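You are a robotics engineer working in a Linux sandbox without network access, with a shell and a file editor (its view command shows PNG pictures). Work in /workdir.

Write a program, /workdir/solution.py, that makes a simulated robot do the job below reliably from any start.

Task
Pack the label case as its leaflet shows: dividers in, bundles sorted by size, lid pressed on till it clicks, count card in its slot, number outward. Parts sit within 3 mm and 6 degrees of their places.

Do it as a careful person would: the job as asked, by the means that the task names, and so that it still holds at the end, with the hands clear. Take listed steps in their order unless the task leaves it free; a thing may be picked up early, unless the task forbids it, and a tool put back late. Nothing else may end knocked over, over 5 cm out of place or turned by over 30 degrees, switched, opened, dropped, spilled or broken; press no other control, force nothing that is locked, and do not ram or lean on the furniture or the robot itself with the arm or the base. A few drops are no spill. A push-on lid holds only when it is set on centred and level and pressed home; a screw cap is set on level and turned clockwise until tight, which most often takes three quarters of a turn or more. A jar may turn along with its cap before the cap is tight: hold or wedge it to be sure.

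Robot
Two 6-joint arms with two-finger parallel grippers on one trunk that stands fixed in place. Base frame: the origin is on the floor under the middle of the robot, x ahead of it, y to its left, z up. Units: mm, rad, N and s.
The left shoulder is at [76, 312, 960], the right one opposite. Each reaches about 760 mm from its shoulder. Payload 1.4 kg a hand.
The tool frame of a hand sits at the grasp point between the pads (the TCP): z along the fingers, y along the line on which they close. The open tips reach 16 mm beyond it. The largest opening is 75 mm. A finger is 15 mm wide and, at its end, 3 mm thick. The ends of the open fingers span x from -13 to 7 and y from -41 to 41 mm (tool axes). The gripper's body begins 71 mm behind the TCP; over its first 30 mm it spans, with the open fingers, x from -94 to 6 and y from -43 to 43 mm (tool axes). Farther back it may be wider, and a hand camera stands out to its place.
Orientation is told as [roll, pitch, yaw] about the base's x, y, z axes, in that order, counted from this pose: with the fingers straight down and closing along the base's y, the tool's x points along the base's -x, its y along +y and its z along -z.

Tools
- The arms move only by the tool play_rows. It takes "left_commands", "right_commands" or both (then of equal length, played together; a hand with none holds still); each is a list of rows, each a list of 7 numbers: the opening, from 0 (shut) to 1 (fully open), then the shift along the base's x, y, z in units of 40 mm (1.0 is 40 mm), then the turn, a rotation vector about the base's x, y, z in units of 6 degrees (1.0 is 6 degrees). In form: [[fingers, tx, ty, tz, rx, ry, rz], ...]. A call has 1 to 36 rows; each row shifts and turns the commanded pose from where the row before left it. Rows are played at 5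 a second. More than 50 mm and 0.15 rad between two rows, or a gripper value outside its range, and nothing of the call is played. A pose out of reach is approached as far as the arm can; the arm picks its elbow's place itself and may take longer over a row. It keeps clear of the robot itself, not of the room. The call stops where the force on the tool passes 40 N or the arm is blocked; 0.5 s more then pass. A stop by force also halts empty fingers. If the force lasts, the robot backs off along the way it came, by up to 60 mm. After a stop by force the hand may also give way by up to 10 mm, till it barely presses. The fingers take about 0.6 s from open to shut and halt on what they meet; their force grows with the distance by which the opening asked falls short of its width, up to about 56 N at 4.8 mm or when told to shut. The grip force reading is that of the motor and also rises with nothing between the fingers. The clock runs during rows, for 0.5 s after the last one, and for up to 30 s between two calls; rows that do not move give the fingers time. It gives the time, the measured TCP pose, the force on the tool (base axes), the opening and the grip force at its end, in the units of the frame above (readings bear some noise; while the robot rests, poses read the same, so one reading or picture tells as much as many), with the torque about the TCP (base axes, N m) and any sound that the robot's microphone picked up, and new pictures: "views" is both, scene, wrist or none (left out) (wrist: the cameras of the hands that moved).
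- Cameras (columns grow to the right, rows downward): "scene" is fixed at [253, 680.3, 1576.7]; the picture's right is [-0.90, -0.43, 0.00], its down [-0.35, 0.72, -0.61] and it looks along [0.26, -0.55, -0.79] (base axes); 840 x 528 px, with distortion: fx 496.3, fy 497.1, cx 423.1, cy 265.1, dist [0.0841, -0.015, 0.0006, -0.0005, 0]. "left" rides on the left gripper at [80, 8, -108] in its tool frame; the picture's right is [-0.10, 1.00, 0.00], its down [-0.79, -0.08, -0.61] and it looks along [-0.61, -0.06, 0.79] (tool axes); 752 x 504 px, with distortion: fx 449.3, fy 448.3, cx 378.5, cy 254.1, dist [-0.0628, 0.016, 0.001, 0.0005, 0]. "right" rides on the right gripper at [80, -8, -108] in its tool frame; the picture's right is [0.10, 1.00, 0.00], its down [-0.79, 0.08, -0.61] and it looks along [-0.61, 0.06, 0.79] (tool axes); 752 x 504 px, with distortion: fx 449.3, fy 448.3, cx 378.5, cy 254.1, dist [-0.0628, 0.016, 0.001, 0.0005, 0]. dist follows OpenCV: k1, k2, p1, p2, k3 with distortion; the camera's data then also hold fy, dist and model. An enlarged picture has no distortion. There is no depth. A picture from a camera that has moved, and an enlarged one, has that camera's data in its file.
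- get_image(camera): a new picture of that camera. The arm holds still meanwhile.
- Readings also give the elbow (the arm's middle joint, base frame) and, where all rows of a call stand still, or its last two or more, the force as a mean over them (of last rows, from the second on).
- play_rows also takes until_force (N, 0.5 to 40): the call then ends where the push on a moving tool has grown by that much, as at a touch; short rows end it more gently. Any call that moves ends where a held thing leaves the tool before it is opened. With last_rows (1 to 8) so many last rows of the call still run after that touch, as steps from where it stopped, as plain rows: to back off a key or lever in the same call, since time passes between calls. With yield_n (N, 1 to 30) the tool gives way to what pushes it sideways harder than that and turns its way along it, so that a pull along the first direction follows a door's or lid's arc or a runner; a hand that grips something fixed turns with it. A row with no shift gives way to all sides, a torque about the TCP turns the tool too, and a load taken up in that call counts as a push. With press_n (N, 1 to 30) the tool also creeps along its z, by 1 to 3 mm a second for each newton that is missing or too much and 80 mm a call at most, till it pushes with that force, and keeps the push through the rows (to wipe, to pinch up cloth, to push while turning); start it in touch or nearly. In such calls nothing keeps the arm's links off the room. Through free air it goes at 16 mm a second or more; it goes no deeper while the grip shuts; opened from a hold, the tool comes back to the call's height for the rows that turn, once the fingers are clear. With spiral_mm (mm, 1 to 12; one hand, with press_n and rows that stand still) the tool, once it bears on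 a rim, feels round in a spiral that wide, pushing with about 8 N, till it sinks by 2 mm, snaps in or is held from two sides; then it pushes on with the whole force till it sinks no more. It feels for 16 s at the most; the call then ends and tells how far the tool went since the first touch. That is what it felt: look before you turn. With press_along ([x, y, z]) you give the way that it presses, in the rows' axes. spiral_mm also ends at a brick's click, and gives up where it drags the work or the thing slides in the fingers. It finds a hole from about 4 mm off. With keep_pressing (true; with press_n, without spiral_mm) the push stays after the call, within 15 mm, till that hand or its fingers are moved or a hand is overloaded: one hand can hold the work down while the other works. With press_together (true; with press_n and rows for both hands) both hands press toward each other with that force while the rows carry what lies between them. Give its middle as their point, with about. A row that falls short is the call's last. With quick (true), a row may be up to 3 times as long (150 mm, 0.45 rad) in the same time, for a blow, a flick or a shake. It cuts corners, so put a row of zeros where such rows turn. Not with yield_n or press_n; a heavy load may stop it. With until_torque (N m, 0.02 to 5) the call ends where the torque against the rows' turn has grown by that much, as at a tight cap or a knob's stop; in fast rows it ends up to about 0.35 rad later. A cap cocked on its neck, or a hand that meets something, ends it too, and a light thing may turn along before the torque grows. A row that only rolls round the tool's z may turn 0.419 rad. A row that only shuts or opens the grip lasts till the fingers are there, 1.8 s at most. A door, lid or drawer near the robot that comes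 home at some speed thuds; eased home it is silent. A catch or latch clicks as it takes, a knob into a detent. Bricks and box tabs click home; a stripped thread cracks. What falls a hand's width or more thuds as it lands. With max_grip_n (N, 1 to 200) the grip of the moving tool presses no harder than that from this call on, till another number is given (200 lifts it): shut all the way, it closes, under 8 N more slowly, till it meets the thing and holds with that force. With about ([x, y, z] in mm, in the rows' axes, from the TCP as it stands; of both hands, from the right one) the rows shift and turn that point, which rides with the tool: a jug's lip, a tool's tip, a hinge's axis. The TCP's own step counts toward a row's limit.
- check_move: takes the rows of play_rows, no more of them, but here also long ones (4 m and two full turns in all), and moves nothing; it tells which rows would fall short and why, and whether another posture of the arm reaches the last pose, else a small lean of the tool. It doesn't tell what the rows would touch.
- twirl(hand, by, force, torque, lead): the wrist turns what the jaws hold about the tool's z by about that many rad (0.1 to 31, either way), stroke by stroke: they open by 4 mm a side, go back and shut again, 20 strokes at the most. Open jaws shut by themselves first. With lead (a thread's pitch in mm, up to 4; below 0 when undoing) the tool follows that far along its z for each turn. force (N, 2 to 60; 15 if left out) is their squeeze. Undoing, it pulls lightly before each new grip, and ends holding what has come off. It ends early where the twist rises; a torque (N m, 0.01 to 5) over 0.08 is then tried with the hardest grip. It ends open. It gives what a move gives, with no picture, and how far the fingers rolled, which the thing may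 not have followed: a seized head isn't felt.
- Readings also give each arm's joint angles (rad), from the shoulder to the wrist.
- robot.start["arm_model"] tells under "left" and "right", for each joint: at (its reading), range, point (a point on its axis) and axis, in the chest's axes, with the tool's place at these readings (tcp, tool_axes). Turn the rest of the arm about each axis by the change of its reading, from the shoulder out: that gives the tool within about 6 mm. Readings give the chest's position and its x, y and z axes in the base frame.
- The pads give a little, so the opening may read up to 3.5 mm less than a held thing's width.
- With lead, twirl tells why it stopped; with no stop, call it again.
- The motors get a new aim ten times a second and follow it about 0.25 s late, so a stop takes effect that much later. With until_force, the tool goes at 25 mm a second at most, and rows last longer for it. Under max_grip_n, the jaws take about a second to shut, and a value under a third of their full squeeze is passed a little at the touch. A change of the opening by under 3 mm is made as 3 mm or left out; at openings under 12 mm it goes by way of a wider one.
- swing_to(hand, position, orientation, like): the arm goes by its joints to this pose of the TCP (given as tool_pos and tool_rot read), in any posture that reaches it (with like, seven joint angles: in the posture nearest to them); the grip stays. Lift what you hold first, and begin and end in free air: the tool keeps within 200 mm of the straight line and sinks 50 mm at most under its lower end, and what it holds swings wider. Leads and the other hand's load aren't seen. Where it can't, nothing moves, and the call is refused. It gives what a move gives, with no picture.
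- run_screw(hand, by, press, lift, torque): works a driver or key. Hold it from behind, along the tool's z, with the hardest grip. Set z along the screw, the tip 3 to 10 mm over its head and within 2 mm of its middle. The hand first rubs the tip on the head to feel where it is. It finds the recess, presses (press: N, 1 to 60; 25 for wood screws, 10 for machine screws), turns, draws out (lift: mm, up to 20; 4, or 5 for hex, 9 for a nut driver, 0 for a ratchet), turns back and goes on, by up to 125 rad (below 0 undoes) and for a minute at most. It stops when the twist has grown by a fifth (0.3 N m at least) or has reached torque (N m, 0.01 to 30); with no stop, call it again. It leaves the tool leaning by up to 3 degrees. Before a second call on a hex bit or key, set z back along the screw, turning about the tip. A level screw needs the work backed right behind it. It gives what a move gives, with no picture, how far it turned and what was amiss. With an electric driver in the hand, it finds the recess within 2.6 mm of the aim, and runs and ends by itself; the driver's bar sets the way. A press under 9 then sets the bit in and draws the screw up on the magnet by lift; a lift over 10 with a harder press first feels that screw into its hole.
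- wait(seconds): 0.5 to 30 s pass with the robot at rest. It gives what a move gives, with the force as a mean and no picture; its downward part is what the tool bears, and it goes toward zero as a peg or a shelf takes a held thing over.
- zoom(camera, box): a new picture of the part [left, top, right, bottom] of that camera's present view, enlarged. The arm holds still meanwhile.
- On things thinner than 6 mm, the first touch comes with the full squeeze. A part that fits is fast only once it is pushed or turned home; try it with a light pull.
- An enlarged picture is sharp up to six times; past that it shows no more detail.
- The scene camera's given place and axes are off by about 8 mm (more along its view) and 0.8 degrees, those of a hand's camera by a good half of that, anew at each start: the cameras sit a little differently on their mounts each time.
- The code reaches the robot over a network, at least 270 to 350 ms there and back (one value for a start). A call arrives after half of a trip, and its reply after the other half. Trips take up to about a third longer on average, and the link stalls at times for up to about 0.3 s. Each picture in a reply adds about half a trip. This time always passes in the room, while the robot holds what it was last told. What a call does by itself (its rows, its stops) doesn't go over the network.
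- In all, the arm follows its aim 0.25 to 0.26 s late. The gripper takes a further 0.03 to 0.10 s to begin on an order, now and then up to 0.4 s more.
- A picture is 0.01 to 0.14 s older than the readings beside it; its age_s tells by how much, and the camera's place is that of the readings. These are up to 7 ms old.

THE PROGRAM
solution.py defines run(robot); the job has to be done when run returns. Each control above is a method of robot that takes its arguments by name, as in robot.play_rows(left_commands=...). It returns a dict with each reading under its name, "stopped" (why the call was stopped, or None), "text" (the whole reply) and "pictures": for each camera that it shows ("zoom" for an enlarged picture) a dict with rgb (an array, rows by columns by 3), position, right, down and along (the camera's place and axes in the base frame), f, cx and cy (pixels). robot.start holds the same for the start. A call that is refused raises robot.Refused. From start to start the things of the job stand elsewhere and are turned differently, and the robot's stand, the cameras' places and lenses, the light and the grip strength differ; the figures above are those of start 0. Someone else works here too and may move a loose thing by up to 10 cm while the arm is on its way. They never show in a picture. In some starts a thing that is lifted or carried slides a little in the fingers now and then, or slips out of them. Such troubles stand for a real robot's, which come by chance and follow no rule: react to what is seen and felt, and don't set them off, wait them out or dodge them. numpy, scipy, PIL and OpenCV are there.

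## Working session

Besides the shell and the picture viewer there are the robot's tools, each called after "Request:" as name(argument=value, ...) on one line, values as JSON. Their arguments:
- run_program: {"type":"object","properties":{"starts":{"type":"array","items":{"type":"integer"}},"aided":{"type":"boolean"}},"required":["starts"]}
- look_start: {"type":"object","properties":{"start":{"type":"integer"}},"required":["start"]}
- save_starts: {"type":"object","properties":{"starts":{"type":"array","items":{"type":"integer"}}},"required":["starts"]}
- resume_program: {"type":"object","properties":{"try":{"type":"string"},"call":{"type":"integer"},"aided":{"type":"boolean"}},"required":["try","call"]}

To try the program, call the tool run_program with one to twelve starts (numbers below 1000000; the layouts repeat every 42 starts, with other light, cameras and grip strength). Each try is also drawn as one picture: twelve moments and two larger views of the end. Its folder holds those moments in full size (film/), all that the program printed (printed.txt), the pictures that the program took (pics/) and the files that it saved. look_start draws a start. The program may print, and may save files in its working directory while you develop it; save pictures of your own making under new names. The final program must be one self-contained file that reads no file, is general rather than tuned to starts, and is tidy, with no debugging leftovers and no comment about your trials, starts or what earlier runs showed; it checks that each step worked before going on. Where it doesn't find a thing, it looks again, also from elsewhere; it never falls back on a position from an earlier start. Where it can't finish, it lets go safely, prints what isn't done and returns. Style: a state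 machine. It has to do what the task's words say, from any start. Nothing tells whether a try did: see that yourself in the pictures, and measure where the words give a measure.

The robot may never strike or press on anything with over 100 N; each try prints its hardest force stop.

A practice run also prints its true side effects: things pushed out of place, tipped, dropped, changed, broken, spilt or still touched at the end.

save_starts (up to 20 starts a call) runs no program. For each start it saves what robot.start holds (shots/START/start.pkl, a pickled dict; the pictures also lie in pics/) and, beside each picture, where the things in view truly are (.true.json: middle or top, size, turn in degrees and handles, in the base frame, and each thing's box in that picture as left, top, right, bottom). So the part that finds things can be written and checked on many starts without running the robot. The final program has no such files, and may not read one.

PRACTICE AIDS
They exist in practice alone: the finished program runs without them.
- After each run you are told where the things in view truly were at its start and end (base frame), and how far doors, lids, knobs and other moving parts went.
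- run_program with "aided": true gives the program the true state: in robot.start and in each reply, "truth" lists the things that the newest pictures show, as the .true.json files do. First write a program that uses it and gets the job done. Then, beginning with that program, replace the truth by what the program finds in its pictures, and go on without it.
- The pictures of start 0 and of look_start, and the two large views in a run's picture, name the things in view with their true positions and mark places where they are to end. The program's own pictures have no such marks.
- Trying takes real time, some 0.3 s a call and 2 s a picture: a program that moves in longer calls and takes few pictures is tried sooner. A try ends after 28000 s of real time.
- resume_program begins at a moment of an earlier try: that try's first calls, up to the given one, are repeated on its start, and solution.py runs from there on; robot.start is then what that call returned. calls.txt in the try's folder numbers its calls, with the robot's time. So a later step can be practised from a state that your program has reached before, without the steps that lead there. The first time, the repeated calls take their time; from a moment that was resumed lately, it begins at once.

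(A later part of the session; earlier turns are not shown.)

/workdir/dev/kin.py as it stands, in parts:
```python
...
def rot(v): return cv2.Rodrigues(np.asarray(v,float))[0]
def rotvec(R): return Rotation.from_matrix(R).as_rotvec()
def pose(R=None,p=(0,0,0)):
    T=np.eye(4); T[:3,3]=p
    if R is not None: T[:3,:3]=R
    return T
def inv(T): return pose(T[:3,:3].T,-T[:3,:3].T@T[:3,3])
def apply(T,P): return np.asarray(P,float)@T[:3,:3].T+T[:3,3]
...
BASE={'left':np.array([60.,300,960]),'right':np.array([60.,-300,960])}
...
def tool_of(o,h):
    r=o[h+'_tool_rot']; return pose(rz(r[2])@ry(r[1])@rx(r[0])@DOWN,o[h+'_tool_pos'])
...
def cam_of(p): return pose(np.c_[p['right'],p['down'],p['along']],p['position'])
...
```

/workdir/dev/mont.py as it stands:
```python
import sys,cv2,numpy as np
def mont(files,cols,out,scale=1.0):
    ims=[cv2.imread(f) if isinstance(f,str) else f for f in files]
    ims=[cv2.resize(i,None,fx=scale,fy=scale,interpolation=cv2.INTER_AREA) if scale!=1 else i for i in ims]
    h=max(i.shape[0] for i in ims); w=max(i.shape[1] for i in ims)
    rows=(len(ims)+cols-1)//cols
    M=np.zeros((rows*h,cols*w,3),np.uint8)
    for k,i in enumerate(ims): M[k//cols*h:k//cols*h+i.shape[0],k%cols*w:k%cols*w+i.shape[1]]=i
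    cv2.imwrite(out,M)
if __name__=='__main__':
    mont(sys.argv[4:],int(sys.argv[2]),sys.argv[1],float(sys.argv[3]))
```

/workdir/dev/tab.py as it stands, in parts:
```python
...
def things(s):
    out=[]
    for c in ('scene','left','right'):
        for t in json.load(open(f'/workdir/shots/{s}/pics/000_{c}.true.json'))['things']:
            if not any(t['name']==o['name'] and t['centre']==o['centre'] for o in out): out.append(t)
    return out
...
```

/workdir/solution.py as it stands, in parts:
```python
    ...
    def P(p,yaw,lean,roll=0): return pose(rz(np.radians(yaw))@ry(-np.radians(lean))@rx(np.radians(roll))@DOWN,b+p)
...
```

Request:
run_program(starts=[1,3], aided=true)

```text
start 1: the program ran to its end; ended at 105 s after 43 calls; force stops 0; side effects: none; picture: runs/008_start1/film.png
truly, at the start (base frame, mm): divider middle [550.0, 295.0, 753.0], turned 0.0 degrees; divider middle [495.0, 295.0, 753.0], turned 0.0 degrees; xxl label bundle middle [342.0, 333.0, 752.0], turned 125.0 degrees; xxxl label bundle middle [351.0, 268.0, 752.0], turned -110.0 degrees; xl label bundle middle [308.0, 155.0, 752.0], turned -85.0 degrees; xxxl label bundle middle [272.0, 104.0, 752.0], turned -95.0 degrees; xxxl label bundle middle [316.0, -70.0, 752.0], turned -129.0 degrees; xxl label bundle middle [308.0, -125.0, 752.0], turned -99.0 degrees; xl label bundle middle [353.0, -269.0, 752.0], turned -135.0 degrees; xxxl label bundle middle [398.0, -144.0, 752.0], turned 76.0 degrees; xxl label bundle middle [476.0, -234.0, 752.0], turned -32.0 degrees; count card middle [440.0, 295.0, 760.0], turned -90.0 degrees; case lid middle [400.0, 50.0, 764.0], turned -90.0 degrees; l label bundle middle [308.0, 15.0, 752.0], turned -94.0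 degrees; green work board middle [435.0, 50.0, 740.0], turned -90.0 degrees; label case middle [513.0, 50.0, 748.0], turned -90.0 degrees
truly, at the end (base frame, mm): divider middle [550.0, 295.0, 753.0], turned 0.0 degrees; divider middle [495.0, 295.0, 753.0], turned 0.0 degrees; xxl label bundle middle [342.0, 333.0, 752.0], turned 125.0 degrees; xxxl label bundle middle [351.0, 268.0, 752.0], turned -110.0 degrees; xl label bundle middle [308.0, 155.0, 752.0], turned -85.0 degrees; xxxl label bundle middle [272.0, 104.0, 752.0], turned -95.0 degrees; xxxl label bundle middle [316.0, -70.0, 752.0], turned -129.0 degrees; xxl label bundle middle [308.0, -125.0, 752.0], turned -99.0 degrees; xl label bundle middle [353.0, -269.0, 752.0], turned -135.0 degrees; xxxl label bundle middle [398.0, -144.0, 752.0], turned 76.0 degrees; xxl label bundle middle [476.0, -234.0, 752.0], turned -32.0 degrees; count card middle [440.0, 295.0, 760.0], turned -90.0 degrees; case lid middle [400.0, 50.0, 764.0], turned -90.0 degrees; small square tray middle [370.0, -440.0, 741.0], turned -90.0 degrees; spare label bundle middle [335.0, -328.0, 742.0], turned -84.0 degrees; thread reel middle [415.0, -330.0, 757.0], turned 90.0 degrees
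5, 0.1, 0.3] 
p7 left 31.0 err [-0.9  2.1  2. ] dq [ 4.96 -6.57  4.08  4.94  2.89 -0.25] F [-0.1, -0.8, 1.3] 
p8 left 34.0 err [-0.7 -0.7  0.5] dq [-1.41  0.11 -2.17  4.8   2.34 -3.54] F [-1.7, 0.4, 0.8] 
p9 left 37.0 err [-1.5  0.7 -1.1] dq [ 0.32 -4.43 10.67 -8.18 -2.34  1.71] F [0.0, -0.1, 0.6] 
p10 left 42.1 err [1.  0.9 0.9] dq [ 3.14  1.54 -6.47  6.78 -0.77  5.27] F [-0.2, 0.6, 1.5] 
p11 left 45.0 err [1.2 1.4 2. ] dq [ 1.21 -1.31 -8.03  6.81 -4.75  5.02] F [-0.4, 1.2, 0.8] 
p12 left 51.2 err [-0.4  0.8 -1.2] dq [ 1.31 -1.37  7.84 -9.16 -1.67  1.03] F [0.6, -0.2, 1.2] 
 left 55.1 err [ 0.6  1.3 -1.6] dq [ 4.66  1.29  4.12 -8.97  4.04  9.66] F [-2.0, -0.9, -0.6] 
p0 right 58.8 err [-1.9  2.8  1.6] dq [ 5.11  0.83 -6.95  4.24 -7.84  1.13] F [-1.8, -1.8, -1.2] 
p1 right 61.0 err [-1.9  1.2  3.3] dq [ 4.26 -1.78 -9.87 12.88 -0.96  1.39] F [0.2, 0.4, 0.3] 
p2 right 63.2 err [-0.5  0.3  0.5] dq [ 0.77  0.02 -2.21  3.94 -0.66  1.97] F [-0.8, 0.3, 1.0] 
g0.6 right 64.6 err [-0.6  0.1 -0.1] dq [ 0.54 -0.14  0.53  1.32 -0.7   1.75] F [1.9, 1.7, -0.2] 
45.0 0.0
g0.35 right 66.0 err [-1.  -0.2 -0.6] dq [ 0.67  1.13  0.2   3.23 -0.18  2.3 ] F [0.7, 0.2, 0.3] 
26.0 0.1
g0.12 right 67.4 err [-0.5  0.2 -0.2] dq [ 0.16  2.17 -3.2   4.35 -1.93  1.62] F [-1.7, -1.4, 0.1] 
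10.0 0.0
g0 right 68.8 err [-0.5  0.1 -0.5] dq [-0.02  2.26 -2.12  3.16 -1.97  1.44] F [0.8, 0.6, 0.6] 
0.0 39.8
p3 right 71.0 err [-0.8  3.5  0.9] dq [  5.69   4.61 -13.23  12.25  -0.47  12.32] F [0.1, 0.1, 1.0] 
p4 right 73.2 err [-1.1  2.5  0.5] dq [  3.78   7.34 -18.9   18.42  -2.88   1.54] F [-2.2, -1.0, 0.5] 
p5 right 75.3 err [2.4 0.3 2.8] dq [ -0.27   5.57 -22.84  19.65   6.77   3.89] F [0.0, -0.4, 0.2] 
p6 right 78.5 err [-3.6  0.   1.7] dq [  6.66 -13.08  14.37  -1.57   7.88  11.7 ] F [-0.3, -0.7, 0.8] 
p7 right 81.1 err [-0.1  0.5  1.7] dq [  2.21 -10.46  12.98  -9.57   4.53   9.09] F [0.3, 0.0, 0.1] 
p8 right 84.2 err [-0.4  1.7  1.5] dq [ 3.22 -3.02 -2.66  2.74 -2.07  4.35] F [0.5, 0.1, 0.7] 
p9 right 87.2 err [-1.5  1.6  1.2] dq [ 8.9  -4.26 -0.75  4.51  3.79  6.45] F [2.6, 0.9, -0.7] 
p10 right 92.2 err [ 0.8 -0.2 -0.6] dq [-0.79  2.7  -2.29 -0.75  1.97 -3.92] F [0.4, -0.3, 0.7] 
p11 right 95.3 err [1.3 1.2 1.9] dq [ 2.61  0.37 -9.31  6.96  0.32 -2.19] F [-0.6, 0.0, 0.6] 
p12 right 101.5 err [ 0.7 -1.3  0.4] dq [-2.94 -0.01 -1.68  1.39  1.7  -1.08] F [0.3, 0.6, 0.7] 
 right 105.3 err [ 3.2 -1.3 -0.1] dq [  1.26  10.82 -11.88  -0.73  -0.89  -5.74] F [-1.8, 0.0, -0.8] 
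187.60853147506714

start 3: the program ran to its end; ended at 79 s after 31 calls; force stops 0; side effects: none; picture: runs/008_start3/film.png
truly, at the start (base frame, mm): divider middle [650.0, 295.0, 753.0], turned 0.0 degrees; divider middle [595.0, 295.0, 753.0], turned 0.0 degrees; xxl label bundle middle [440.0, 295.0, 752.0], turned -92.0 degrees; xxxl label bundle middle [402.0, 225.0, 752.0], turned -83.0 degrees; xl label bundle middle [408.0, 155.0, 752.0], turned -85.0 degrees; xxxl label bundle middle [415.0, 101.0, 752.0], turned -70.0 degrees; xxxl label bundle middle [393.0, -95.0, 752.0], turned 158.0 degrees; xxl label bundle middle [431.0, -166.0, 752.0], turned -92.0 degrees; xl label bundle middle [371.0, -239.0, 752.0], turned -19.0 degrees; xxxl label bundle middle [513.0, -202.0, 752.0], turned 83.0 degrees; xxl label bundle middle [588.0, -185.0, 752.0], turned 35.0 degrees; count card middle [540.0, 295.0, 760.0], turned -90.0 degrees; case lid middle [500.0, 50.0, 764.0], turned -90.0 degrees; l label bundle middle [408.0, 15.0, 752.0], turned -94.0 degrees; green work board middle [535.0, 50.0, 740.0], turned -90.0 degrees; spare label bundle middle [435.0, -328.0, 742.0], turned -84.0 degrees
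truly, at the end (base frame, mm): divider middle [650.0, 295.0, 753.0], turned 0.0 degrees; divider middle [595.0, 295.0, 753.0], turned 0.0 degrees; xxl label bundle middle [440.0, 295.0, 752.0], turned -92.0 degrees; xxxl label bundle middle [402.0, 225.0, 752.0], turned -83.0 degrees; xl label bundle middle [408.0, 155.0, 752.0], turned -85.0 degrees; xxxl label bundle middle [415.0, 101.0, 752.0], turned -70.0 degrees; xxxl label bundle middle [393.0, -95.0, 752.0], turned 158.0 degrees; xxl label bundle middle [431.0, -166.0, 752.0], turned -92.0 degrees; xl label bundle middle [371.0, -239.0, 752.0], turned -19.0 degrees; xxxl label bundle middle [513.0, -202.0, 752.0], turned 83.0 degrees; xxl label bundle middle [588.0, -185.0, 752.0], turned 35.0 degrees; count card middle [540.0, 295.0, 760.0], turned -90.0 degrees; case lid middle [500.0, 50.0, 764.0], turned -90.0 degrees; spare label bundle middle [435.0, -328.0, 742.0], turned -84.0 degrees; small square tray middle [470.0, -440.0, 741.0], turned -90.0 degrees; thread reel middle [515.0, -330.0, 757.0], turned 90.0 degrees
, -1.1, 0.4] 
45.1 0.0
g0.35 left 14.2 err [-0.4 -1.  -0.6] dq [-2.9  -0.36  3.09 -2.96 -2.99 -2.78] F [0.7, 0.8, 0.0] 
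25.9 0.1
g0.12 left 15.6 err [-0.4 -1.  -0.6] dq [-2.9  -0.36  3.09 -2.96 -2.99 -2.78] F [0.1, -0.1, 0.6] 
9.9 0.1
g0 left 17.1 err [-0.4 -1.  -0.6] dq [-2.9  -0.36  3.09 -2.96 -2.99 -2.78] F [-0.8, 0.2, 0.8] 
0.0 43.1
p3 left 19.8 err [ 0.3 -1.5  1.3] dq [ -1.11   3.96 -13.4   11.05   2.95  -5.74] F [-1.0, 0.9, -0.1] 
[423.52 373.02]
p4 left 22.1 err [-0.9 -1.2  0.8] dq [-2.21 -6.28 10.06 -7.07  2.34  5.54] F [2.3, -2.0, 0.4] 
p5 left 24.1 err [-1.3  0.6  1.1] dq [ -2.45 -11.84  20.29 -10.97 -10.62  -5.02] F [0.9, -0.5, 0.1] 
p6 left 27.3 err [-0.4 -0.6  0.6] dq [-2.45 -6.26  8.95 -7.33 -3.85 -6.14] F [0.2, -0.4, 0.1] 
skip 7 [-0.31  1.4   0.24  1.6   0.13  1.27] -34.00284920473507
p8 left 30.6 err [-0.4  0.1  0. ] dq [ 0.96 -5.34  8.17 -6.71  3.73  5.82] F [0.1, 0.8, 1.5] 
p9 left 33.7 err [-0.3  0.8 -0.1] dq [ 0.43 -5.26  8.47 -9.36 -3.7  -5.24] F [0.2, 0.0, 1.4] 
p10 left 38.7 err [0.2 0.5 0.7] dq [ 1.53 -2.64  1.71 -1.7   1.44  6.66] F [-0.1, -0.6, 0.5] 
p11 left 41.8 err [-0.5 -0.6  2.1] dq [-2.53 -7.16  4.05  0.78 -3.82  1.27] F [-0.7, 0.1, 0.6] 
p12 left 48.0 err [0.3 0.1 1.4] dq [-1.83 -5.62  5.07 -4.9  -5.78 -4.49] F [0.9, -0.4, 0.2] 
 left 51.8 err [ 1.2 -0.3 -0.2] dq [-1.38 -0.21  0.16 -3.53  4.02  5.62] F [-2.3, -1.6, -1.2] 
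skip 0 [ 0.62  1.16  0.24  1.74 -0.    0.62] -9.071265895241822
skip 1 [0.68 1.28 0.24 1.48 0.11 0.68] -30.120237457663848
skip 2 [0.52 1.33 0.24 1.34 0.13 0.5 ] -7.785193241853108
skip 3 [0.46 1.42 0.24 1.08 0.19 0.42] -4.179083068448335
skip 4 [0.6  1.46 0.24 0.92 0.33 0.51] -17.279360090200043
skip 5 [0.51 1.47 0.24 0.93 0.26 0.44] -7.823132504223395
p6 right 55.7 err [-2.1  0.3  3. ] dq [  3.17 -19.88  25.83 -11.02   4.79  10.71] F [-0.2, 0.3, -0.3] 
skip 7 [ 0.47  1.41  0.24  1.57 -0.14 -1.11] -70.21554621921393
p8 right 58.0 err [0.  1.  1.7] dq [ 1.59 -5.37  1.66 -1.21 -0.82  1.73] F [0.0, -0.4, 0.1] 
p9 right 61.0 err [-0.1 -0.9  1.4] dq [-1.61 -6.25  3.7  -0.43  1.21  1.13] F [-2.5, -0.2, 0.5] 
p10 right 66.0 err [ 0.  -1.   1.4] dq [-1.21 -6.7   6.53 -2.35  1.3  -4.34] F [0.4, 0.1, 0.1] 
p11 right 69.0 err [-0.5 -1.1  1.9] dq [-1.93 -2.08 -4.03  8.22  0.75 -5.73] F [-0.1, -0.5, 1.2] 
p12 right 75.2 err [-0.8 -1.2  2.8] dq [ -1.32 -10.23   8.05   0.18   2.09   2.77] F [0.3, -0.3, 0.5] 
 right 79.1 err [ 0.8 -0.3 -0.1] dq [-0.21  1.58 -1.69 -1.69 -0.88 -0.21] F [0.4, 0.1, 1.4] 
137.33422756195068
```

```bash
cd /workdir && grep t0 runs/008_start*/printed.txt; ls runs/008_start1/pics/*zoom.png; python3 dev/mont.py pics/m1.png 2 1 runs/008_start1/pics/*zoom.png
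```

```text
runs/008_start1/printed.txt:t0 1798076933.3840685
runs/008_start3/printed.txt:t0 1798076929.1192431
runs/008_start1/pics/006_zoom.png
runs/008_start1/pics/007_zoom.png
runs/008_start1/pics/009_zoom.png
runs/008_start1/pics/015_zoom.png
runs/008_start1/pics/021_zoom.png
runs/008_start1/pics/022_zoom.png
```

View /workdir/pics/m1.png

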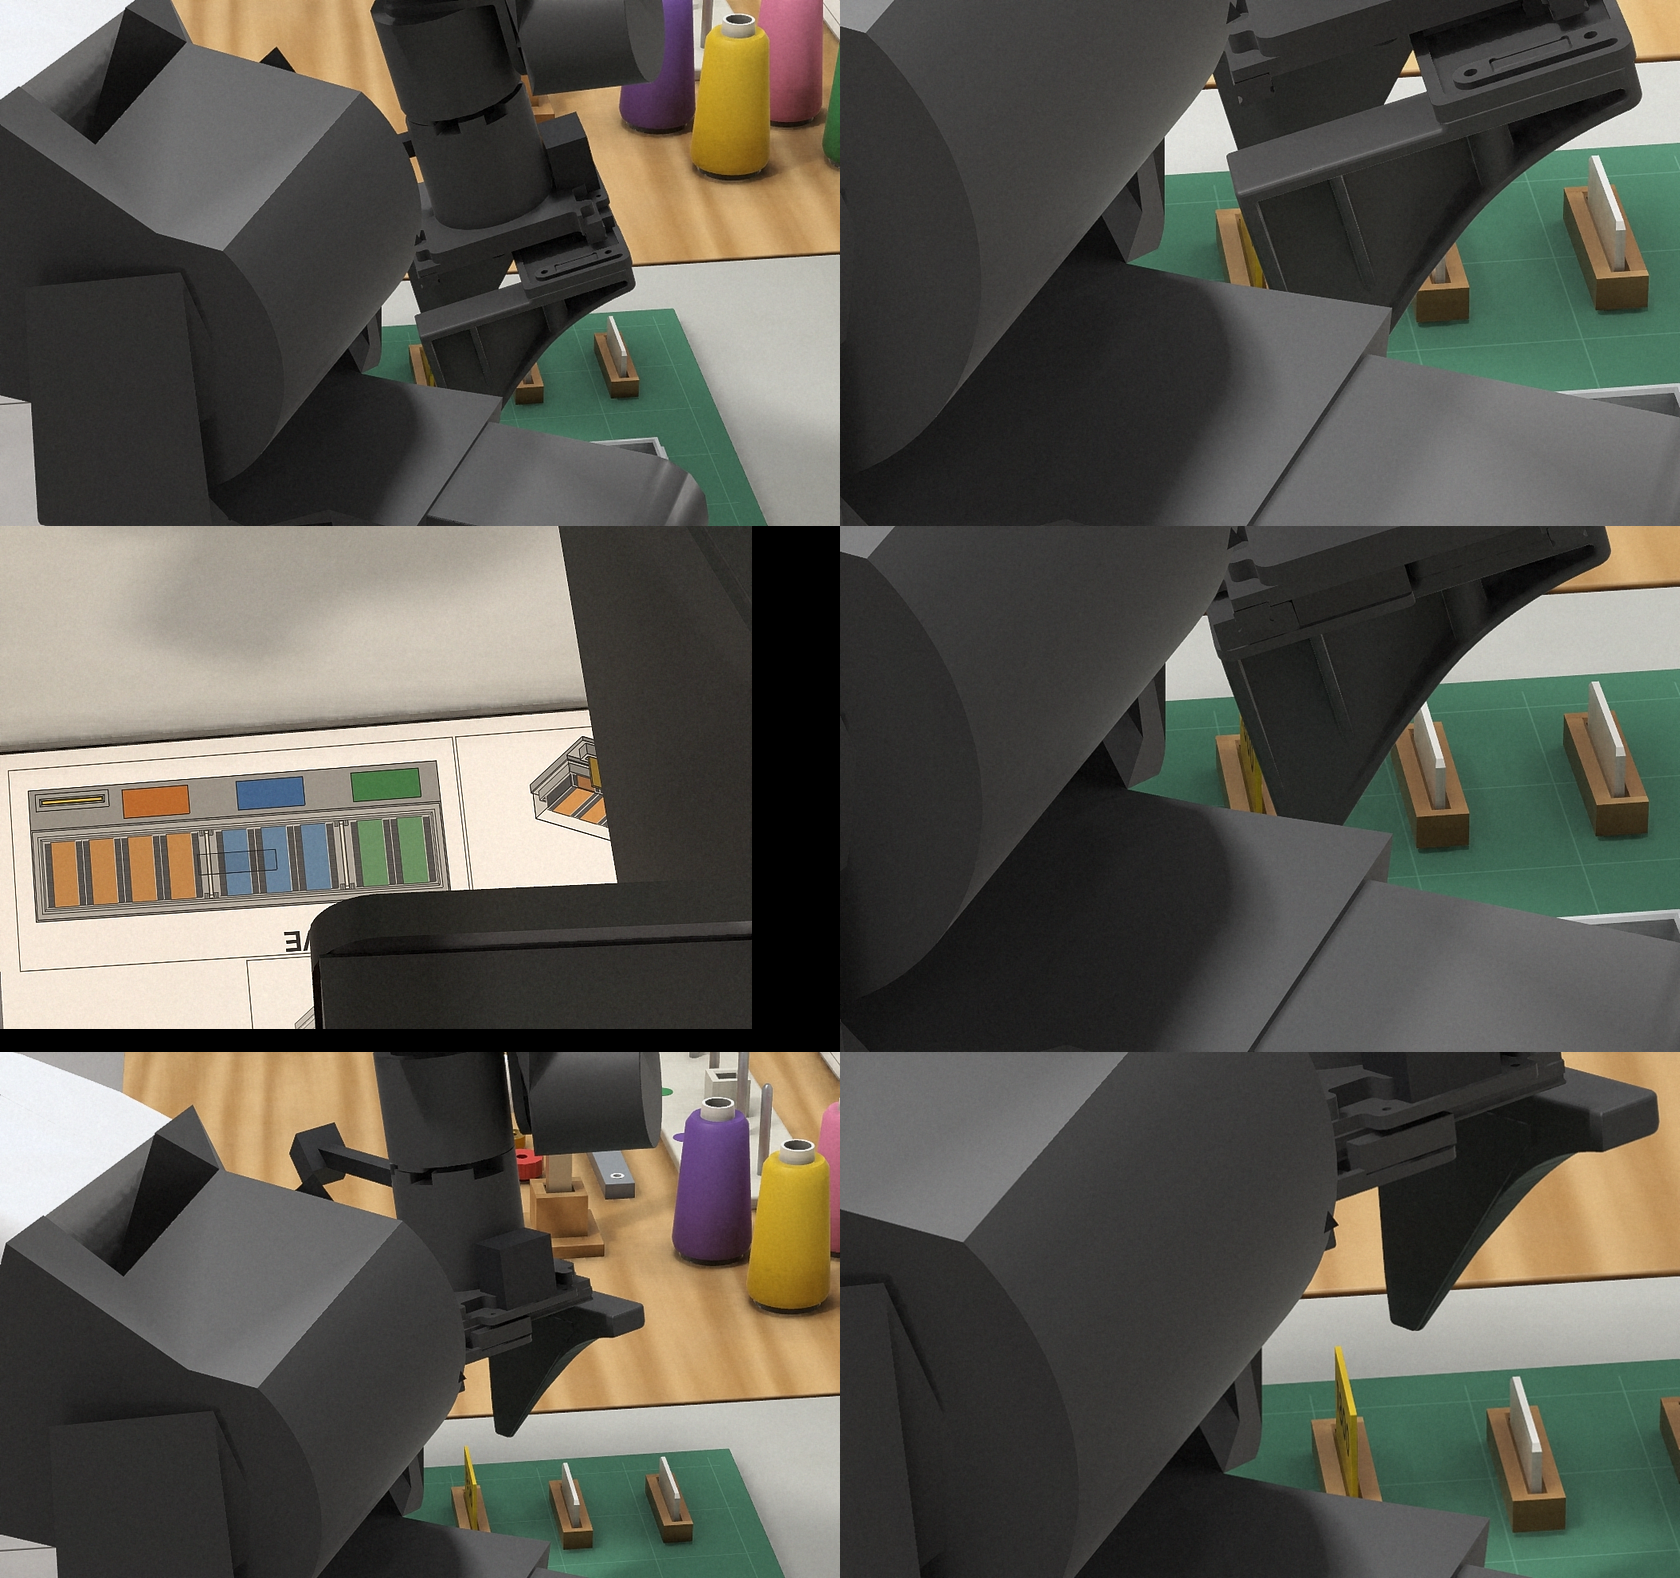

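```bash
cd /workdir && cat > dev/leaf.py <<'E'
import cv2,numpy as np
from scipy.ndimage import map_coordinates as mc
im=cv2.imread('runs/008_start1/pics/009_zoom.png'); g=im.mean(2)
def line(a,b):
    a,b=np.array(a,float),np.array(b,float); d=(b-a)/np.linalg.norm(b-a); n=np.array([-d[1],d[0]]); P=[]
    t=np.arange(-2,2.01,.05)
    for s in np.linspace(.05,.95,60):
        p=a+s*(b-a); v=mc(g,(p+t[:,None]*n)[:,::-1].T,order=3); P.append(p+t[v.argmin()]*n)
    vx,vy,x,y=cv2.fitLine(np.array(P,np.float32),cv2.DIST_L1,0,.01,.01).ravel(); return np.cross([x,y,1],[x+vx,y+vy,1])
T=line((28,265),(438,235));B=line((37,396),(320,374.5));L=line((28,265),(37,396));R=line((438,235),(450,362))
X=lambda a,b:(np.cross(a,b)/np.cross(a,b)[2])[:2]
src=np.float32([X(T,L),X(T,R),X(B,R),X(B,L)]); print(src)
S=6
H=cv2.getPerspectiveTransform(src,np.float32([[297,91],[0,91],[0,0],[297,0]])*S+30)
w=cv2.warpPerspective(im,H,(297*S+60,91*S+60),flags=cv2.INTER_CUBIC); cv2.imwrite('pics/m1.png',w)
f=w.astype(float); ch=f.max(2)-f.min(2)
def edges(v,off,sg):
    th=(np.percentile(v,10)+np.percentile(v,75))/2; i=np.nonzero(np.diff(v>th))[0]; return (off+sg*(i+.5-30)/S).round(1)
from scipy.signal import find_peaks
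v=f[30+10*S:30+22*S].mean((0,2)); d=np.gradient(v); i=find_peaks(abs(d),height=3)[0]; print([(float(round(148.5-(k-30)/S,1)),int(np.sign(d[k]))) for k in i])
v=f[30+72*S:30+74*S].mean((0,2)); i=find_peaks(-v,prominence=8)[0]; print('y',(148.5-(i-30)/S).round(1))
v=f[30+75*S:30+78*S].mean((0,2)); i=find_peaks(-v,prominence=8)[0]; print('y',(148.5-(i-30)/S).round(1))
for y in (-115,112,10):
  c=int(30+(148.5-y)*S); v=f[:,c-20:c+20].mean((1,2)); i=find_peaks(-v,prominence=5)[0]; print('x',y,(32-(i-30)/S).round(1))
E
python3 dev/leaf.py
```

```text
[[ 27.771065 264.7845  ]
 [435.88974  234.42928 ]
 [449.06836  367.8068  ]
 [ 36.575172 395.04395 ]]
[(150.8, 1), (149.8, -1), (148.7, -1), (147.8, 1), (146.8, -1), (145.8, 1), (144.8, -1), (144.0, 1), (143.0, -1), (142.2, 1), (141.7, -1), (141.0, 1), (140.2, -1), (139.3, 1), (136.5, -1), (135.5, 1), (134.5, -1), (118.3, 1), (117.3, -1), (116.3, 1), (113.5, -1), (112.5, 1), (111.5, -1), (110.7, 1), (108.2, -1), (107.2, 1), (106.2, -1), (90.0, 1), (88.8, -1), (87.8, 1), (85.0, -1), (83.8, 1), (82.8, -1), (80.2, 1), (79.3, -1), (78.0, 1), (76.7, -1), (75.5, 1), (74.5, -1), (72.3, 1), (71.5, -1), (70.3, 1), (67.5, -1), (66.5, 1), (65.5, -1), (64.5, 1), (48.3, -1), (47.3, 1), (44.5, -1), (43.7, 1), (42.7, -1), (41.5, 1), (39.3, -1), (38.2, 1), (37.2, -1), (36.3, 1), (19.8, -1), (19.0, 1), (16.0, -1), (15.2, 1), (14.2, -1), (13.3, 1), (10.8, -1), (9.8, 1), (8.8, -1), (-7.3, 1), (-8.3, -1), (-9.5, 1), (-12.3, -1), (-13.3, 1), (-14.5, -1), (-17.2, 1), (-18.2, -1), (-19.3, 1), (-20.8, -1), (-21.8, 1), (-22.8, -1), (-25.0, 1), (-26.2, -1), (-27.0, 1), (-29.8, -1), (-31.0, 1), (-32.0, -1), (-32.8, 1), (-48.0, 1), (-49.2, -1), (-50.2, 1), (-53.0, -1), (-54.0, 1), (-55.0, -1), (-55.8, 1), (-58.3, -1), (-59.3, 1), (-60.3, -1), (-76.3, 1), (-77.5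, -1), (-78.5, 1), (-81.3, -1), (-82.3, 1), (-83.2, -1), (-84.2, 1), (-86.7, -1), (-87.5, 1), (-88.7, -1), (-104.8, 1), (-106.0, -1), (-107.0, 1), (-109.8, -1), (-110.8, 1), (-111.7, -1), (-112.5, 1), (-115.2, -1), (-116.0, 1), (-117.0, -1), (-133.2, 1), (-134.3, -1), (-135.3, 1), (-138.2, -1), (-139.2, 1), (-140.3, -1), (-142.5, 1), (-143.5, -1), (-144.5, 1), (-145.5, -1), (-146.3, 1), (-147.3, -1), (-148.5, -1), (-149.3, 1), (-150.5, -1)]
y [ 148.7  137.   135.2  118.    87.2   85.3   52.3   41.     4.2    2.3
  -29.2  -31.   -33.2  -79.2  -81.7 -112.7 -148.7]
y [ 148.5  137.3  135.   108.3   87.3   54.5   52.2   50.3    4.5  -26.2
  -31.2  -44.5  -79.2  -81.3  -89.5  -94.3 -103.8 -111.7 -120.2 -141.7
 -143.3 -146.  -148.5]
x -115 [ 32.5  31.3  29.2  27.3  25.7  24.3  22.7  20.3  11.7   0.7 -16.7 -20.5
 -22.8 -24.3 -26.2 -28.  -30.  -31.2 -42.2 -44.2 -45.8 -47.3 -48.8 -51.3
 -52.8 -54.3 -56.  -59. ]
x 112 [ 29.3  27.2  25.7  24.3  22.3  18.2  15.    9.5   6.   -3.7  -7.5 -13.8
 -16.8 -18.8 -20.8 -23.2 -24.5 -26.2 -28.2 -30.2 -31.3 -33.2 -35.2 -52.8
 -55.  -57.2 -59. ]
x 10 [ 32.2  31.   29.2  27.3  25.5  24.2  22.7  19.8  15.    9.7   7.5   3.3
  -6.3 -11.  -16.8 -18.5 -20.3 -23.  -24.5 -26.2 -28.  -30.  -31.2 -33.2
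 -35.3 -37.2 -53.  -54.8 -57.2 -59.  -61. ]
```

View /workdir/pics/m1.png

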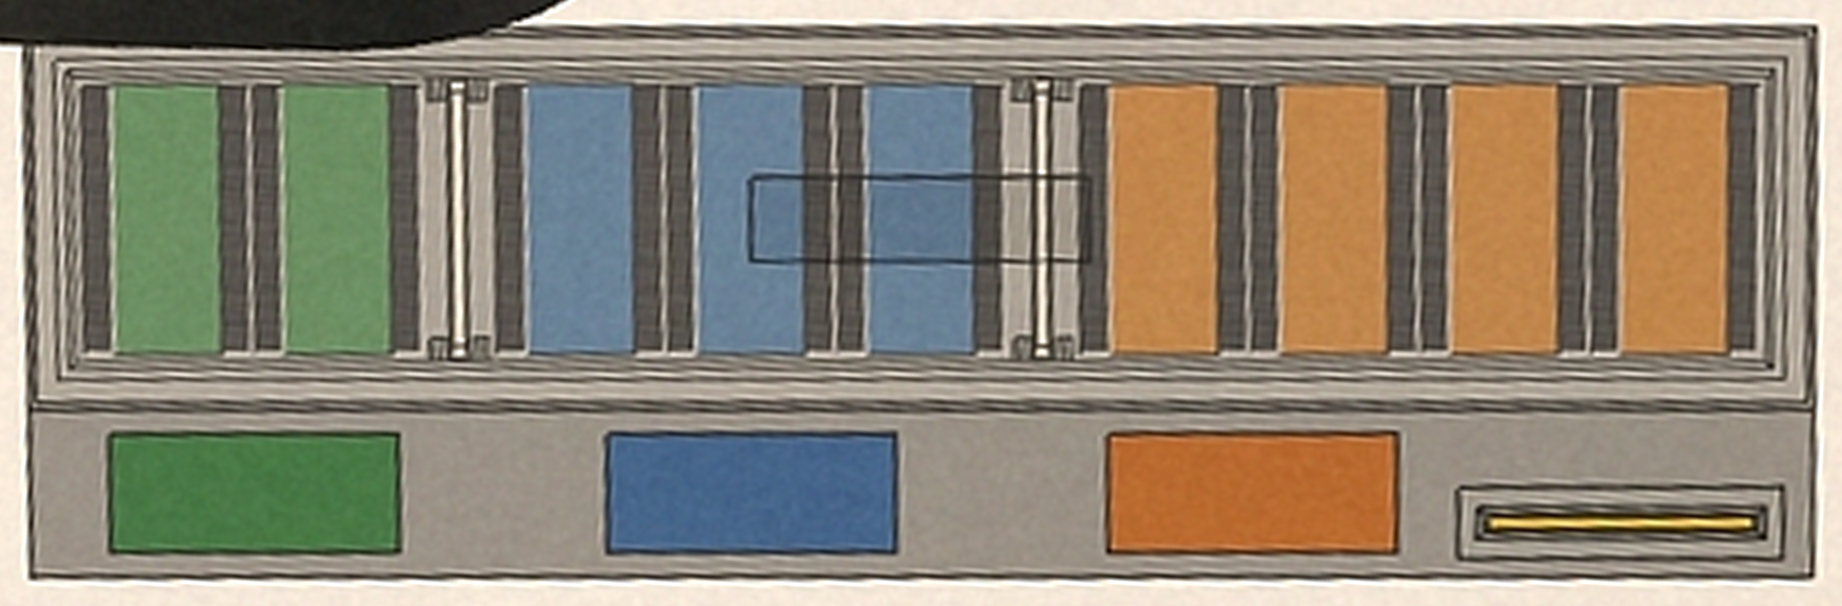

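```bash
cd /workdir && cat > dev/vis0.py <<'E'
from kin import *
class View:
    def __init__(s,p):
        s.rgb=np.ascontiguousarray(p['rgb']); s.h,s.w=s.rgb.shape[:2]
        s.K=np.array([[p['f'],0,p['cx']],[0,p.get('fy',p['f']),p['cy']],[0,0,1.]])
        s.dist=np.array(p.get('dist',np.zeros(5)),float); s.T=cam_of(p)
        u,_,v=np.linalg.svd(s.T[:3,:3]); s.T[:3,:3]=u@v; s.T0=s.T.copy()
        s.img=cv2.GaussianBlur(s.rgb.astype(np.float32),(0,0),.7); s.free=np.ones((s.h,s.w),np.uint8)
    def pix(s,C):
        z=np.maximum(C[...,2],1e-3); x,y=C[...,0]/z,C[...,1]/z; r=np.minimum(x*x+y*y,2.5); k=s.dist; g=1+k[0]*r+k[1]*r*r
        xd=x*g+2*k[2]*x*y+k[3]*(r+2*x*x); yd=y*g+k[2]*(r+2*y*y)+2*k[3]*x*y
        return np.stack([s.K[0,0]*xd+s.K[0,2],s.K[1,1]*yd+s.K[1,2]],-1)
    def project(s,P): return s.pix(apply(inv(s.T),P))
    def rays(s,U):
        n=cv2.undistortPoints(np.asarray(U,float).reshape(-1,1,2),s.K,s.dist).reshape(-1,2)
        return np.c_[n,np.ones(len(n))]@s.T[:3,:3].T
    def plane(s,U,z):
        D=s.rays(U); return s.T[:3,3]+D*((z-s.T[2,3])/D[:,2])[:,None]
    def sample(s,U):
        U=U.astype(np.float32); return cv2.remap(s.img,U[...,0],U[...,1],cv2.INTER_LINEAR,borderMode=cv2.BORDER_REPLICATE)
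COL=dict(table=(160,158,150),mat=(62,112,84),case=(180,180,178),xl=(75,150,80),xxl=(80,130,190),xxxl=(215,130,45),wood=(160,112,66),ink=(30,30,33),white=(205,203,195),card=(200,165,30),l=(190,60,55))
CORN=np.array([[i,j,k] for i in (0,1) for j in (0,1) for k in (0,1)])
PAIRS=np.array([(a,b) for a in range(8) for b in range(a) if bin(a^b).count('1')==1])
class Shape:
    def __init__(s,parts):
        s.lo=np.array([[min(p[i]) for i in (1,2,3)] for p in parts],float); s.hi=np.array([[max(p[i]) for i in (1,2,3)] for p in parts],float)
        s.col=np.array([COL[p[0]] for p in parts],float); E=[]
        for lo,hi in zip(s.lo,s.hi):
            e=(lo+CORN*(hi-lo))[PAIRS]
            E.append(e[(CORN[PAIRS][:,:,2]==1).all(1)] if hi[2]-lo[2]<1 else e)
        s.edges=np.concatenate(E)
def cast(things,o,D):
    best=np.full(len(D),np.inf); col=np.zeros((len(D),3))+COL['table']; nrm=np.zeros((len(D),3))+[0,0,1]; k=np.arange(len(D))
    for sh,T in things:
        oo=(o-T[:3,3])@T[:3,:3]; d=D@T[:3,:3]; d=np.where(abs(d)<1e-9,1e-9,d)
        a=(sh.lo-oo)[None]/d[:,None]; b=(sh.hi-oo)[None]/d[:,None]; near=np.minimum(a,b); t=near.max(2)
        t[(t>np.maximum(a,b).min(2))|(t<0)]=np.inf; j=t.argmin(1); t=t[k,j]; m=t<best; ax=near[k,j].argmax(1)
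        best[m]=t[m]; col[m]=sh.col[j[m]]; nrm[m]=(-np.sign(d[k,ax])[:,None]*T[:3,:3].T[ax])[m]
    return best,col,nrm
def contrast(a,b):
    d=np.log((b+15)/(a+15)); l=d.mean(-1,keepdims=True); return d-l*.6
def samples(v,things,i,gap=7):
    sh,T=things[i]; E=apply(T,sh.edges); C=apply(inv(v.T),E)
    n=np.clip(np.linalg.norm(E[:,1]-E[:,0],axis=1)*v.K[0,0]/np.maximum(np.linalg.norm(C.mean(1),axis=1),90)/gap,1,120).astype(int)
    e=np.repeat(np.arange(len(E)),n); f=(np.arange(len(e))-np.repeat(np.cumsum(n)-n,n)+.5)/n[e]
    A=E[e,1]-E[e,0]; P=E[e,0]+f[:,None]*A; U=v.project(P); L=np.linalg.norm(A,axis=1)
    t=v.project(P+.1*A/L[:,None])-U; tn=np.linalg.norm(t,axis=1)+1e-9; t/=tn[:,None]
    ok=(U>4).all(1)&(U<[v.w-5,v.h-5]).all(1)&(apply(inv(v.T),P)[:,2]>20)&(tn*10*L*np.minimum(f,1-f)>2)
    ok[ok]=v.free[U[ok,1].astype(int),U[ok,0].astype(int)]>0
    e,f,P,U,t=e[ok],f[ok],P[ok],U[ok],t[ok]
    if not len(e): return None
    o=v.T[:3,3]; D=P-o; d=np.linalg.norm(D,axis=1); ok=cast(things,o,D/d[:,None])[0]>d-.15
    e,f,P,U,t=e[ok],f[ok],P[ok],U[ok],t[ok]
    if not len(e): return None
    N=np.c_[-t[:,1],t[:,0]]
    da,ca,na=cast(things,o,v.rays(U-2*N)); db,cb,nb=cast(things,o,v.rays(U+2*N))
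    same=(ca==cb).all(1); ok=~(same&((na*nb).sum(1)>.9))
    want=contrast(ca*(.72+.28*na[:,2:]),cb*(.72+.28*nb[:,2:]))
    return dict(e=e[ok],f=f[ok],P=P[ok],U=U[ok],N=N[ok],want=want[ok],same=same[ok])
def peaks(v,S,R,K=5):
    t=np.arange(-R-3,R+4); U,N=S['U'],S['N']; Tn=np.c_[N[:,1],-N[:,0]]
    pr=sum(v.sample(U[:,None]+t[None,:,None]*N[:,None]+k*Tn[:,None]) for k in (-1.5,0,1.5))/3
    g=np.linalg.norm(pr[:,2:]-pr[:,:-2],axis=2); a,b,c=g[:,1:-3],g[:,2:-2],g[:,3:-1]
    got=contrast(pr[:,1:-5],pr[:,5:-1]); w=S['want'][:,None]; gn=np.linalg.norm(got,axis=2)+1e-6; wn=np.linalg.norm(w,axis=2)+1e-6
    cos=(got*w).sum(2)/gn/wn
    sc=np.where(S['same'][:,None],np.where((cos>0)&(wn>.03),.6,.25)*(abs(got.sum(2))/1.732/gn)**4*np.minimum(gn/.12,1),np.maximum(cos,0)**3*np.minimum(gn/(.7*wn),1)**2)
    sc*=(b>a)&(b>=c)&(b>4); off=t[3:-3]+.5*(a-c)/np.minimum(a-2*b+c,-1e-6)
    j=np.argsort(-sc,1)[:,:K]; return np.clip(np.take_along_axis(off,j,1),-R-1,R+1),np.take_along_axis(sc,j,1)
def twist(d,c): R=rot(d[3:]); return pose(R,c+d[:3]-R@c)
def jac(v,S,c):
    P=S['P']; G=np.stack([((v.project(P+.05*a)-S['U'])*S['N']).sum(1)/.05 for a in np.eye(3)],1); return np.c_[G,np.cross(P-c,G)]
def solve(J,off,sc,info,x0,s0,s1=.6):
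    x=np.zeros(J.shape[1])
    for sg in np.geomspace(s0,s1,14):
        r=off-(J@x)[:,None]; w=sc*np.exp(-.5*(r/sg)**2); W=w.sum(1); m=(w*off).sum(1)/(W+1e-12); W=W/(W+.08)*np.sqrt(sc.max(1))
        H=(J.T*W)@J/(sg*sg*4); x=np.linalg.solve(H+info,(J.T*W)@m/(sg*sg*4)-info@x0)
    return x,H,W,m
def fit_cam(v,things,use,Rs=(30,10,4),sp=10,sr=.06):
    T0=v.T.copy(); c=T0[:3,3]; info=np.diag([sp**-2.]*3+[sr**-2.]*3)
    for R in Rs:
        SS=[samples(v,things,i) for i in use]; SS=[s for s in SS if s]
        if not SS: return 0,None
        S={k:np.concatenate([s[k] for s in SS]) for k in SS[0]}
        if len(S['U'])<5: return 0,None
        off,sc=peaks(v,S,R); x0=np.r_[v.T[:3,3]-c,rotvec(v.T[:3,:3]@T0[:3,:3].T)]
        J=-jac(v,S,v.T[:3,3]); x,H,W,m=solve(J,off,sc,info,x0,R*.6,max(.6,R/10)); v.T=twist(x,v.T[:3,3])@v.T
    v.H=H; v.rms=np.sqrt((W*(m-J@x)**2).sum()/W.sum())
    return (W[~S['same']]>.4).mean(),S
def draw(v,things,scale=1):
    im=cv2.resize(v.rgb[...,::-1],None,fx=scale,fy=scale,interpolation=cv2.INTER_CUBIC)
    for i in range(len(things)):
        S=samples(v,things,i,4)
        if S:
            for u,sm in zip(S['U'],S['same']): cv2.circle(im,tuple((((u+.5)*scale-.5)*16).astype(int).tolist()),10,(255,0,255) if sm else (0,0,255),-1,cv2.LINE_AA,4)
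    return im
E
cat > dev/cal0.py <<'E'
import sys,pickle; sys.path.insert(0,'/workdir/dev')
from vis0 import *; from mont import mont; from tab import things as truth
np.set_printoptions(precision=2,suppress=True,linewidth=200)
P0=dict(px0=-59,px1=32,py=148.5,pz=3,fx=32,fz=7,ox=27,oy=144.2,ix=24,iy=141.2,wz=17,flz=3,d1=77.2,d2=-20.3,r0=2,r1=5,rx=20,rz=16,s1=111.2,s2=28.2,s3=-55.2,sw=24,sx0=-55,sx1=-35,sz=3.2,cy=-116.4,cx=-50,cox=6,coy=27,cix=2,ciy=23.5,cz=15,hx=-32,hox=8,hoy=30,hix=3,hiy=25,hz=11,kox=7.5,koy=29,kix=2.5,kiy=24)
def ring(m,cx,cy,ox,oy,ix,iy,z):
    return [(m,(cx+s*ix,cx+s*ox),(cy-oy,cy+oy),z) for s in(-1,1)]+[(m,(cx-ox,cx+ox),(cy+s*iy,cy+s*oy),z) for s in(-1,1)]
def station(p):
    class o: pass
    o.__dict__; [setattr(o,k,v) for k,v in p.items()]
    B=[('case',(o.px0,o.px1),(-o.py,o.py),(0,o.pz))]+ring('case',0,0,o.fx,o.py,o.ox-1,o.oy-1,(1,o.fz))+ring('case',0,0,o.ox,o.oy,o.ix,o.iy,(o.pz,o.wz))
    B+=[('case',(s*o.rx,s*o.ix),(d+t*o.r0,d+t*o.r1),(o.pz,o.rz)) for d in(o.d1,o.d2) for s in(-1,1) for t in(-1,1)]
    B+=[(m,(o.sx0,o.sx1),(y-o.sw,y+o.sw),(o.pz,o.pz+.2)) for m,y in(('xl',o.s1),('xxl',o.s2),('xxxl',o.s3))]
    B+=ring('case',o.cx,o.cy,o.cox,o.coy,o.cix,o.ciy,(o.pz,o.cz))
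    for k in(0,55): B+=ring('wood',o.hx+k,245,o.hox,o.hoy,o.hix,o.hiy,(0,o.hz))
    B+=ring('wood',o.hx-55,245,o.kox,o.koy,o.kix,o.kiy,(0,o.hz))
    B+=[('mat',(o.hx-60-165,o.hx-60+165),(-320,320),(-.5,0)),('wood',(o.hx-60-164.9,o.hx-60+164.9),(-319.9,319.9),(-10,-.4))]
    for k in(0,55): B+=[('white',(o.hx+k-1.5,o.hx+k+1.5),(222,268),(0,26))]
    B+=[('card',(o.hx-56,o.hx-54),(223,267),(0,40))]
    return Shape(B)
def mask(v,thr=62):
    g=cv2.GaussianBlur(v.rgb,(0,0),1.5).astype(int); d=((g.max(2)<thr+25)&(g.max(2)-g.min(2)<16)).astype(np.uint8)
    d=cv2.morphologyEx(d,cv2.MORPH_OPEN,np.ones((5,5))); d[470:]=1; n,l=cv2.connectedComponents(d); v.free=1-cv2.dilate((l==l[-1,0]).astype(np.uint8),np.ones((15,15)))
if __name__=='__main__':
    V=[]; ims=[]; th=[(station(P0),np.eye(4))]
    for s,b in((1,(435,50)),(3,(535,50))):
        Wd=pose(p=[-b[0]-92,-b[1],-740]); corr={h:np.eye(4) for h in BASE}
        for e in pickle.load(open(f'runs/008_start{s}/log.pkl','rb')):
            h=e['h']
            if h not in e['o'].get('pictures',{}): continue
            v=View(e['o']['pictures'][h]); v.T0=Wd@v.T0; mask(v); best=(-1,None)
            rng=np.random.default_rng(0)
            for k in range(12):
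                v.T=v.T0@corr[h]@pose(rot(rng.normal(0,.04,3)*(k>0))); q,S=fit_cam(v,th,[0],(45,20,8,4))
                if q>best[0]: best=(q,v.T.copy())
                if q>.6: break
            v.T=best[1]; d=inv(v.T0)@v.T
            if best[0]>.5: corr[h]=d
            print(s,h,e['tag'],k,round(best[0],2),d[:3,3],np.degrees(rotvec(d[:3,:3])))
            v.meta=dict(s=s,h=h,tag=e['tag'],q=best[0],tool=tool_of(e['o'],h),W=Wd,g=e['o'][h+'_grip_width'],cmd=e['cmd']); V.append(v); ims.append(draw(v,th))
    pickle.dump(V,open('dev/V.pkl','wb')); mont([ims[i] for i in (0,2,8,11,15,24)],2,'pics/m1.png')
E
time python3 dev/cal0.py
```

```text
1 left p0 0 0.77 [-6.74 -3.27  4.7 ] [-0.22  1.11 -0.21]
1 left p1 0 0.74 [-6.55 -4.69  4.98] [-0.3   0.89 -0.05]
1 left p2 0 0.81 [-6.04 -2.89  3.86] [-0.04  0.95 -0.2 ]
1 left g0.6 0 0.8 [-6.2  -3.03  3.79] [-0.05  0.93 -0.14]
1 left g0.35 0 0.81 [-6.28 -3.26  3.83] [-0.05  0.88 -0.13]
1 left g0.12 0 0.81 [-6.04 -3.19  3.94] [-0.03  0.92 -0.15]
1 left g0 0 0.82 [-6.13 -3.26  3.89] [-0.04  0.9  -0.14]
1 left p3 0 0.9 [-6.52 -3.08  3.83] [-0.04  0.6  -0.21]
1 left p4 0 0.98 [-7.64 -3.28  3.03] [-0.02  0.96  0.03]
1 left p5 0 0.9 [-5.49 -2.87  3.97] [ 0.03  0.81 -0.16]
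1 left p6 0 0.81 [-8.11 -0.11  2.21] [ 0.97  0.9  -0.06]
1 left p7 0 0.88 [-5.31 -1.39  3.04] [ 1.02  0.75 -0.5 ]
1 left p8 11 0.58 [-6.28 -0.79  3.99] [ 0.6   1.   -0.14]
1 left p9 0 0.74 [-6.78  1.12  2.62] [ 1.24  0.38 -0.42]
1 left p10 0 0.77 [-5.59 -2.99  5.15] [-0.49  0.5  -0.47]
1 left p11 11 0.55 [-5.85 -2.57  3.5 ] [-0.27  0.32 -0.77]
1 left p12 0 0.68 [-8.21  0.82  1.91] [ 1.35  0.71 -0.74]
1 right p0 0 0.78 [-4.3   2.88  8.51] [ 1.44 -2.04  0.63]
1 right p1 0 0.78 [-6.3   1.03 10.82] [ 1.43 -2.28  0.22]
1 right p2 0 0.77 [-6.63  1.37  9.24] [ 1.77 -1.68  0.43]
1 right g0.6 0 0.77 [-6.75  1.29  9.16] [ 1.72 -1.66  0.38]
1 right g0.35 0 0.77 [-6.79  1.19  9.12] [ 1.73 -1.67  0.38]
1 right g0.12 0 0.79 [-6.71  1.1   9.  ] [ 1.71 -1.68  0.39]
1 right g0 0 0.78 [-6.74  1.05  9.02] [ 1.71 -1.67  0.38]
1 right p3 0 0.97 [-7.47 -0.91  9.3 ] [ 1.68 -1.27  0.41]
1 right p4 0 0.95 [-7.11 -3.91  9.61] [ 1.61 -1.32 -0.34]
1 right p5 0 0.84 [-9.   -2.05 10.28] [ 1.79 -0.84  0.07]
1 right p6 0 0.84 [-5.01 -1.6   2.7 ] [ 1.72 -0.14  2.12]
1 right p7 0 0.8 [-5.72 -6.38  1.69] [0.59 0.23 2.97]
1 right p8 0 0.66 [-6.95  0.31  4.91] [ 1.85 -1.07  1.66]
1 right p9 0 0.72 [-2.16 -4.11  1.5 ] [0.69 0.06 2.89]
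1 right p10 0 0.73 [-0.53  4.66 12.17] [ 0.24 -2.93  0.23]
1 right p11 0 0.94 [2.4  2.79 8.19] [ 0.16 -2.55  0.37]
1 right p12 0 0.92 [-3.22 -3.23  2.51] [0.35 0.34 2.96]
3 left p0 0 0.76 [-0.69 -9.22 -6.34] [-4.05 -0.81  0.53]
3 left p1 0 0.77 [-1.53 -8.17 -8.16] [-3.95 -1.09  0.23]
3 left p2 0 0.7 [ 0.16 -5.92 -8.8 ] [-4.01 -0.45  0.47]
3 left g0.6 0 0.71 [ 0.04 -6.37 -8.59] [-3.97 -0.46  0.5 ]
3 left g0.35 0 0.71 [ 0.37 -6.31 -8.71] [-3.97 -0.47  0.51]
3 left g0.12 0 0.71 [ 0.41 -6.3  -8.72] [-3.97 -0.49  0.52]
3 left g0 0 0.74 [ 0.31 -6.43 -8.65] [-3.99 -0.48  0.52]
3 left p3 0 0.89 [-0.12 -4.19 -9.89] [-4.06 -0.57  0.67]
3 left p4 0 0.97 [ -2.58  -1.48 -11.3 ] [-3.77 -0.1   0.31]
3 left p5 0 0.89 [  0.65  -1.97 -10.5 ] [-3.94 -0.03  0.42]
3 left p6 0 0.82 [-4.06  0.42 -6.58] [-2.18  1.93  3.37]
3 left p8 11 0.46 [-4.52 -2.21 -3.91] [-3.31  1.39  2.44]
3 left p9 0 0.73 [-0.57  6.68 -6.61] [0.25 1.79 4.31]
3 left p10 11 0.58 [ 6.17 -6.05 -8.13] [-2.71 -2.7  -0.73]
3 left p11 0 0.67 [12.17  0.69 -7.48] [-1.3  -3.21 -1.27]
3 left p12 11 0.53 [-3.77  5.73 -8.53] [0.64 2.46 3.52]
3 right p6 0 0.83 [-3.52 -0.6  20.14] [-0.24  2.34 -5.35]
3 right p8 0 0.81 [-3.08 -2.05 20.45] [-0.66  2.45 -4.96]
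3 right p9 0 0.75 [-5.14  0.27 19.45] [ 0.44  2.52 -5.4 ]
3 right p10 0 0.73 [-5.59 -7.63 18.38] [-1.35  3.34 -4.01]
3 right p11 0 0.99 [-4.98 -6.17 17.78] [-0.86  3.2  -3.71]
3 right p12 0 0.91 [-6.64 -0.07 18.21] [ 0.59  2.4  -5.05]
real	0m21.313s
user	0m19.677s
sys	0m1.632s
```

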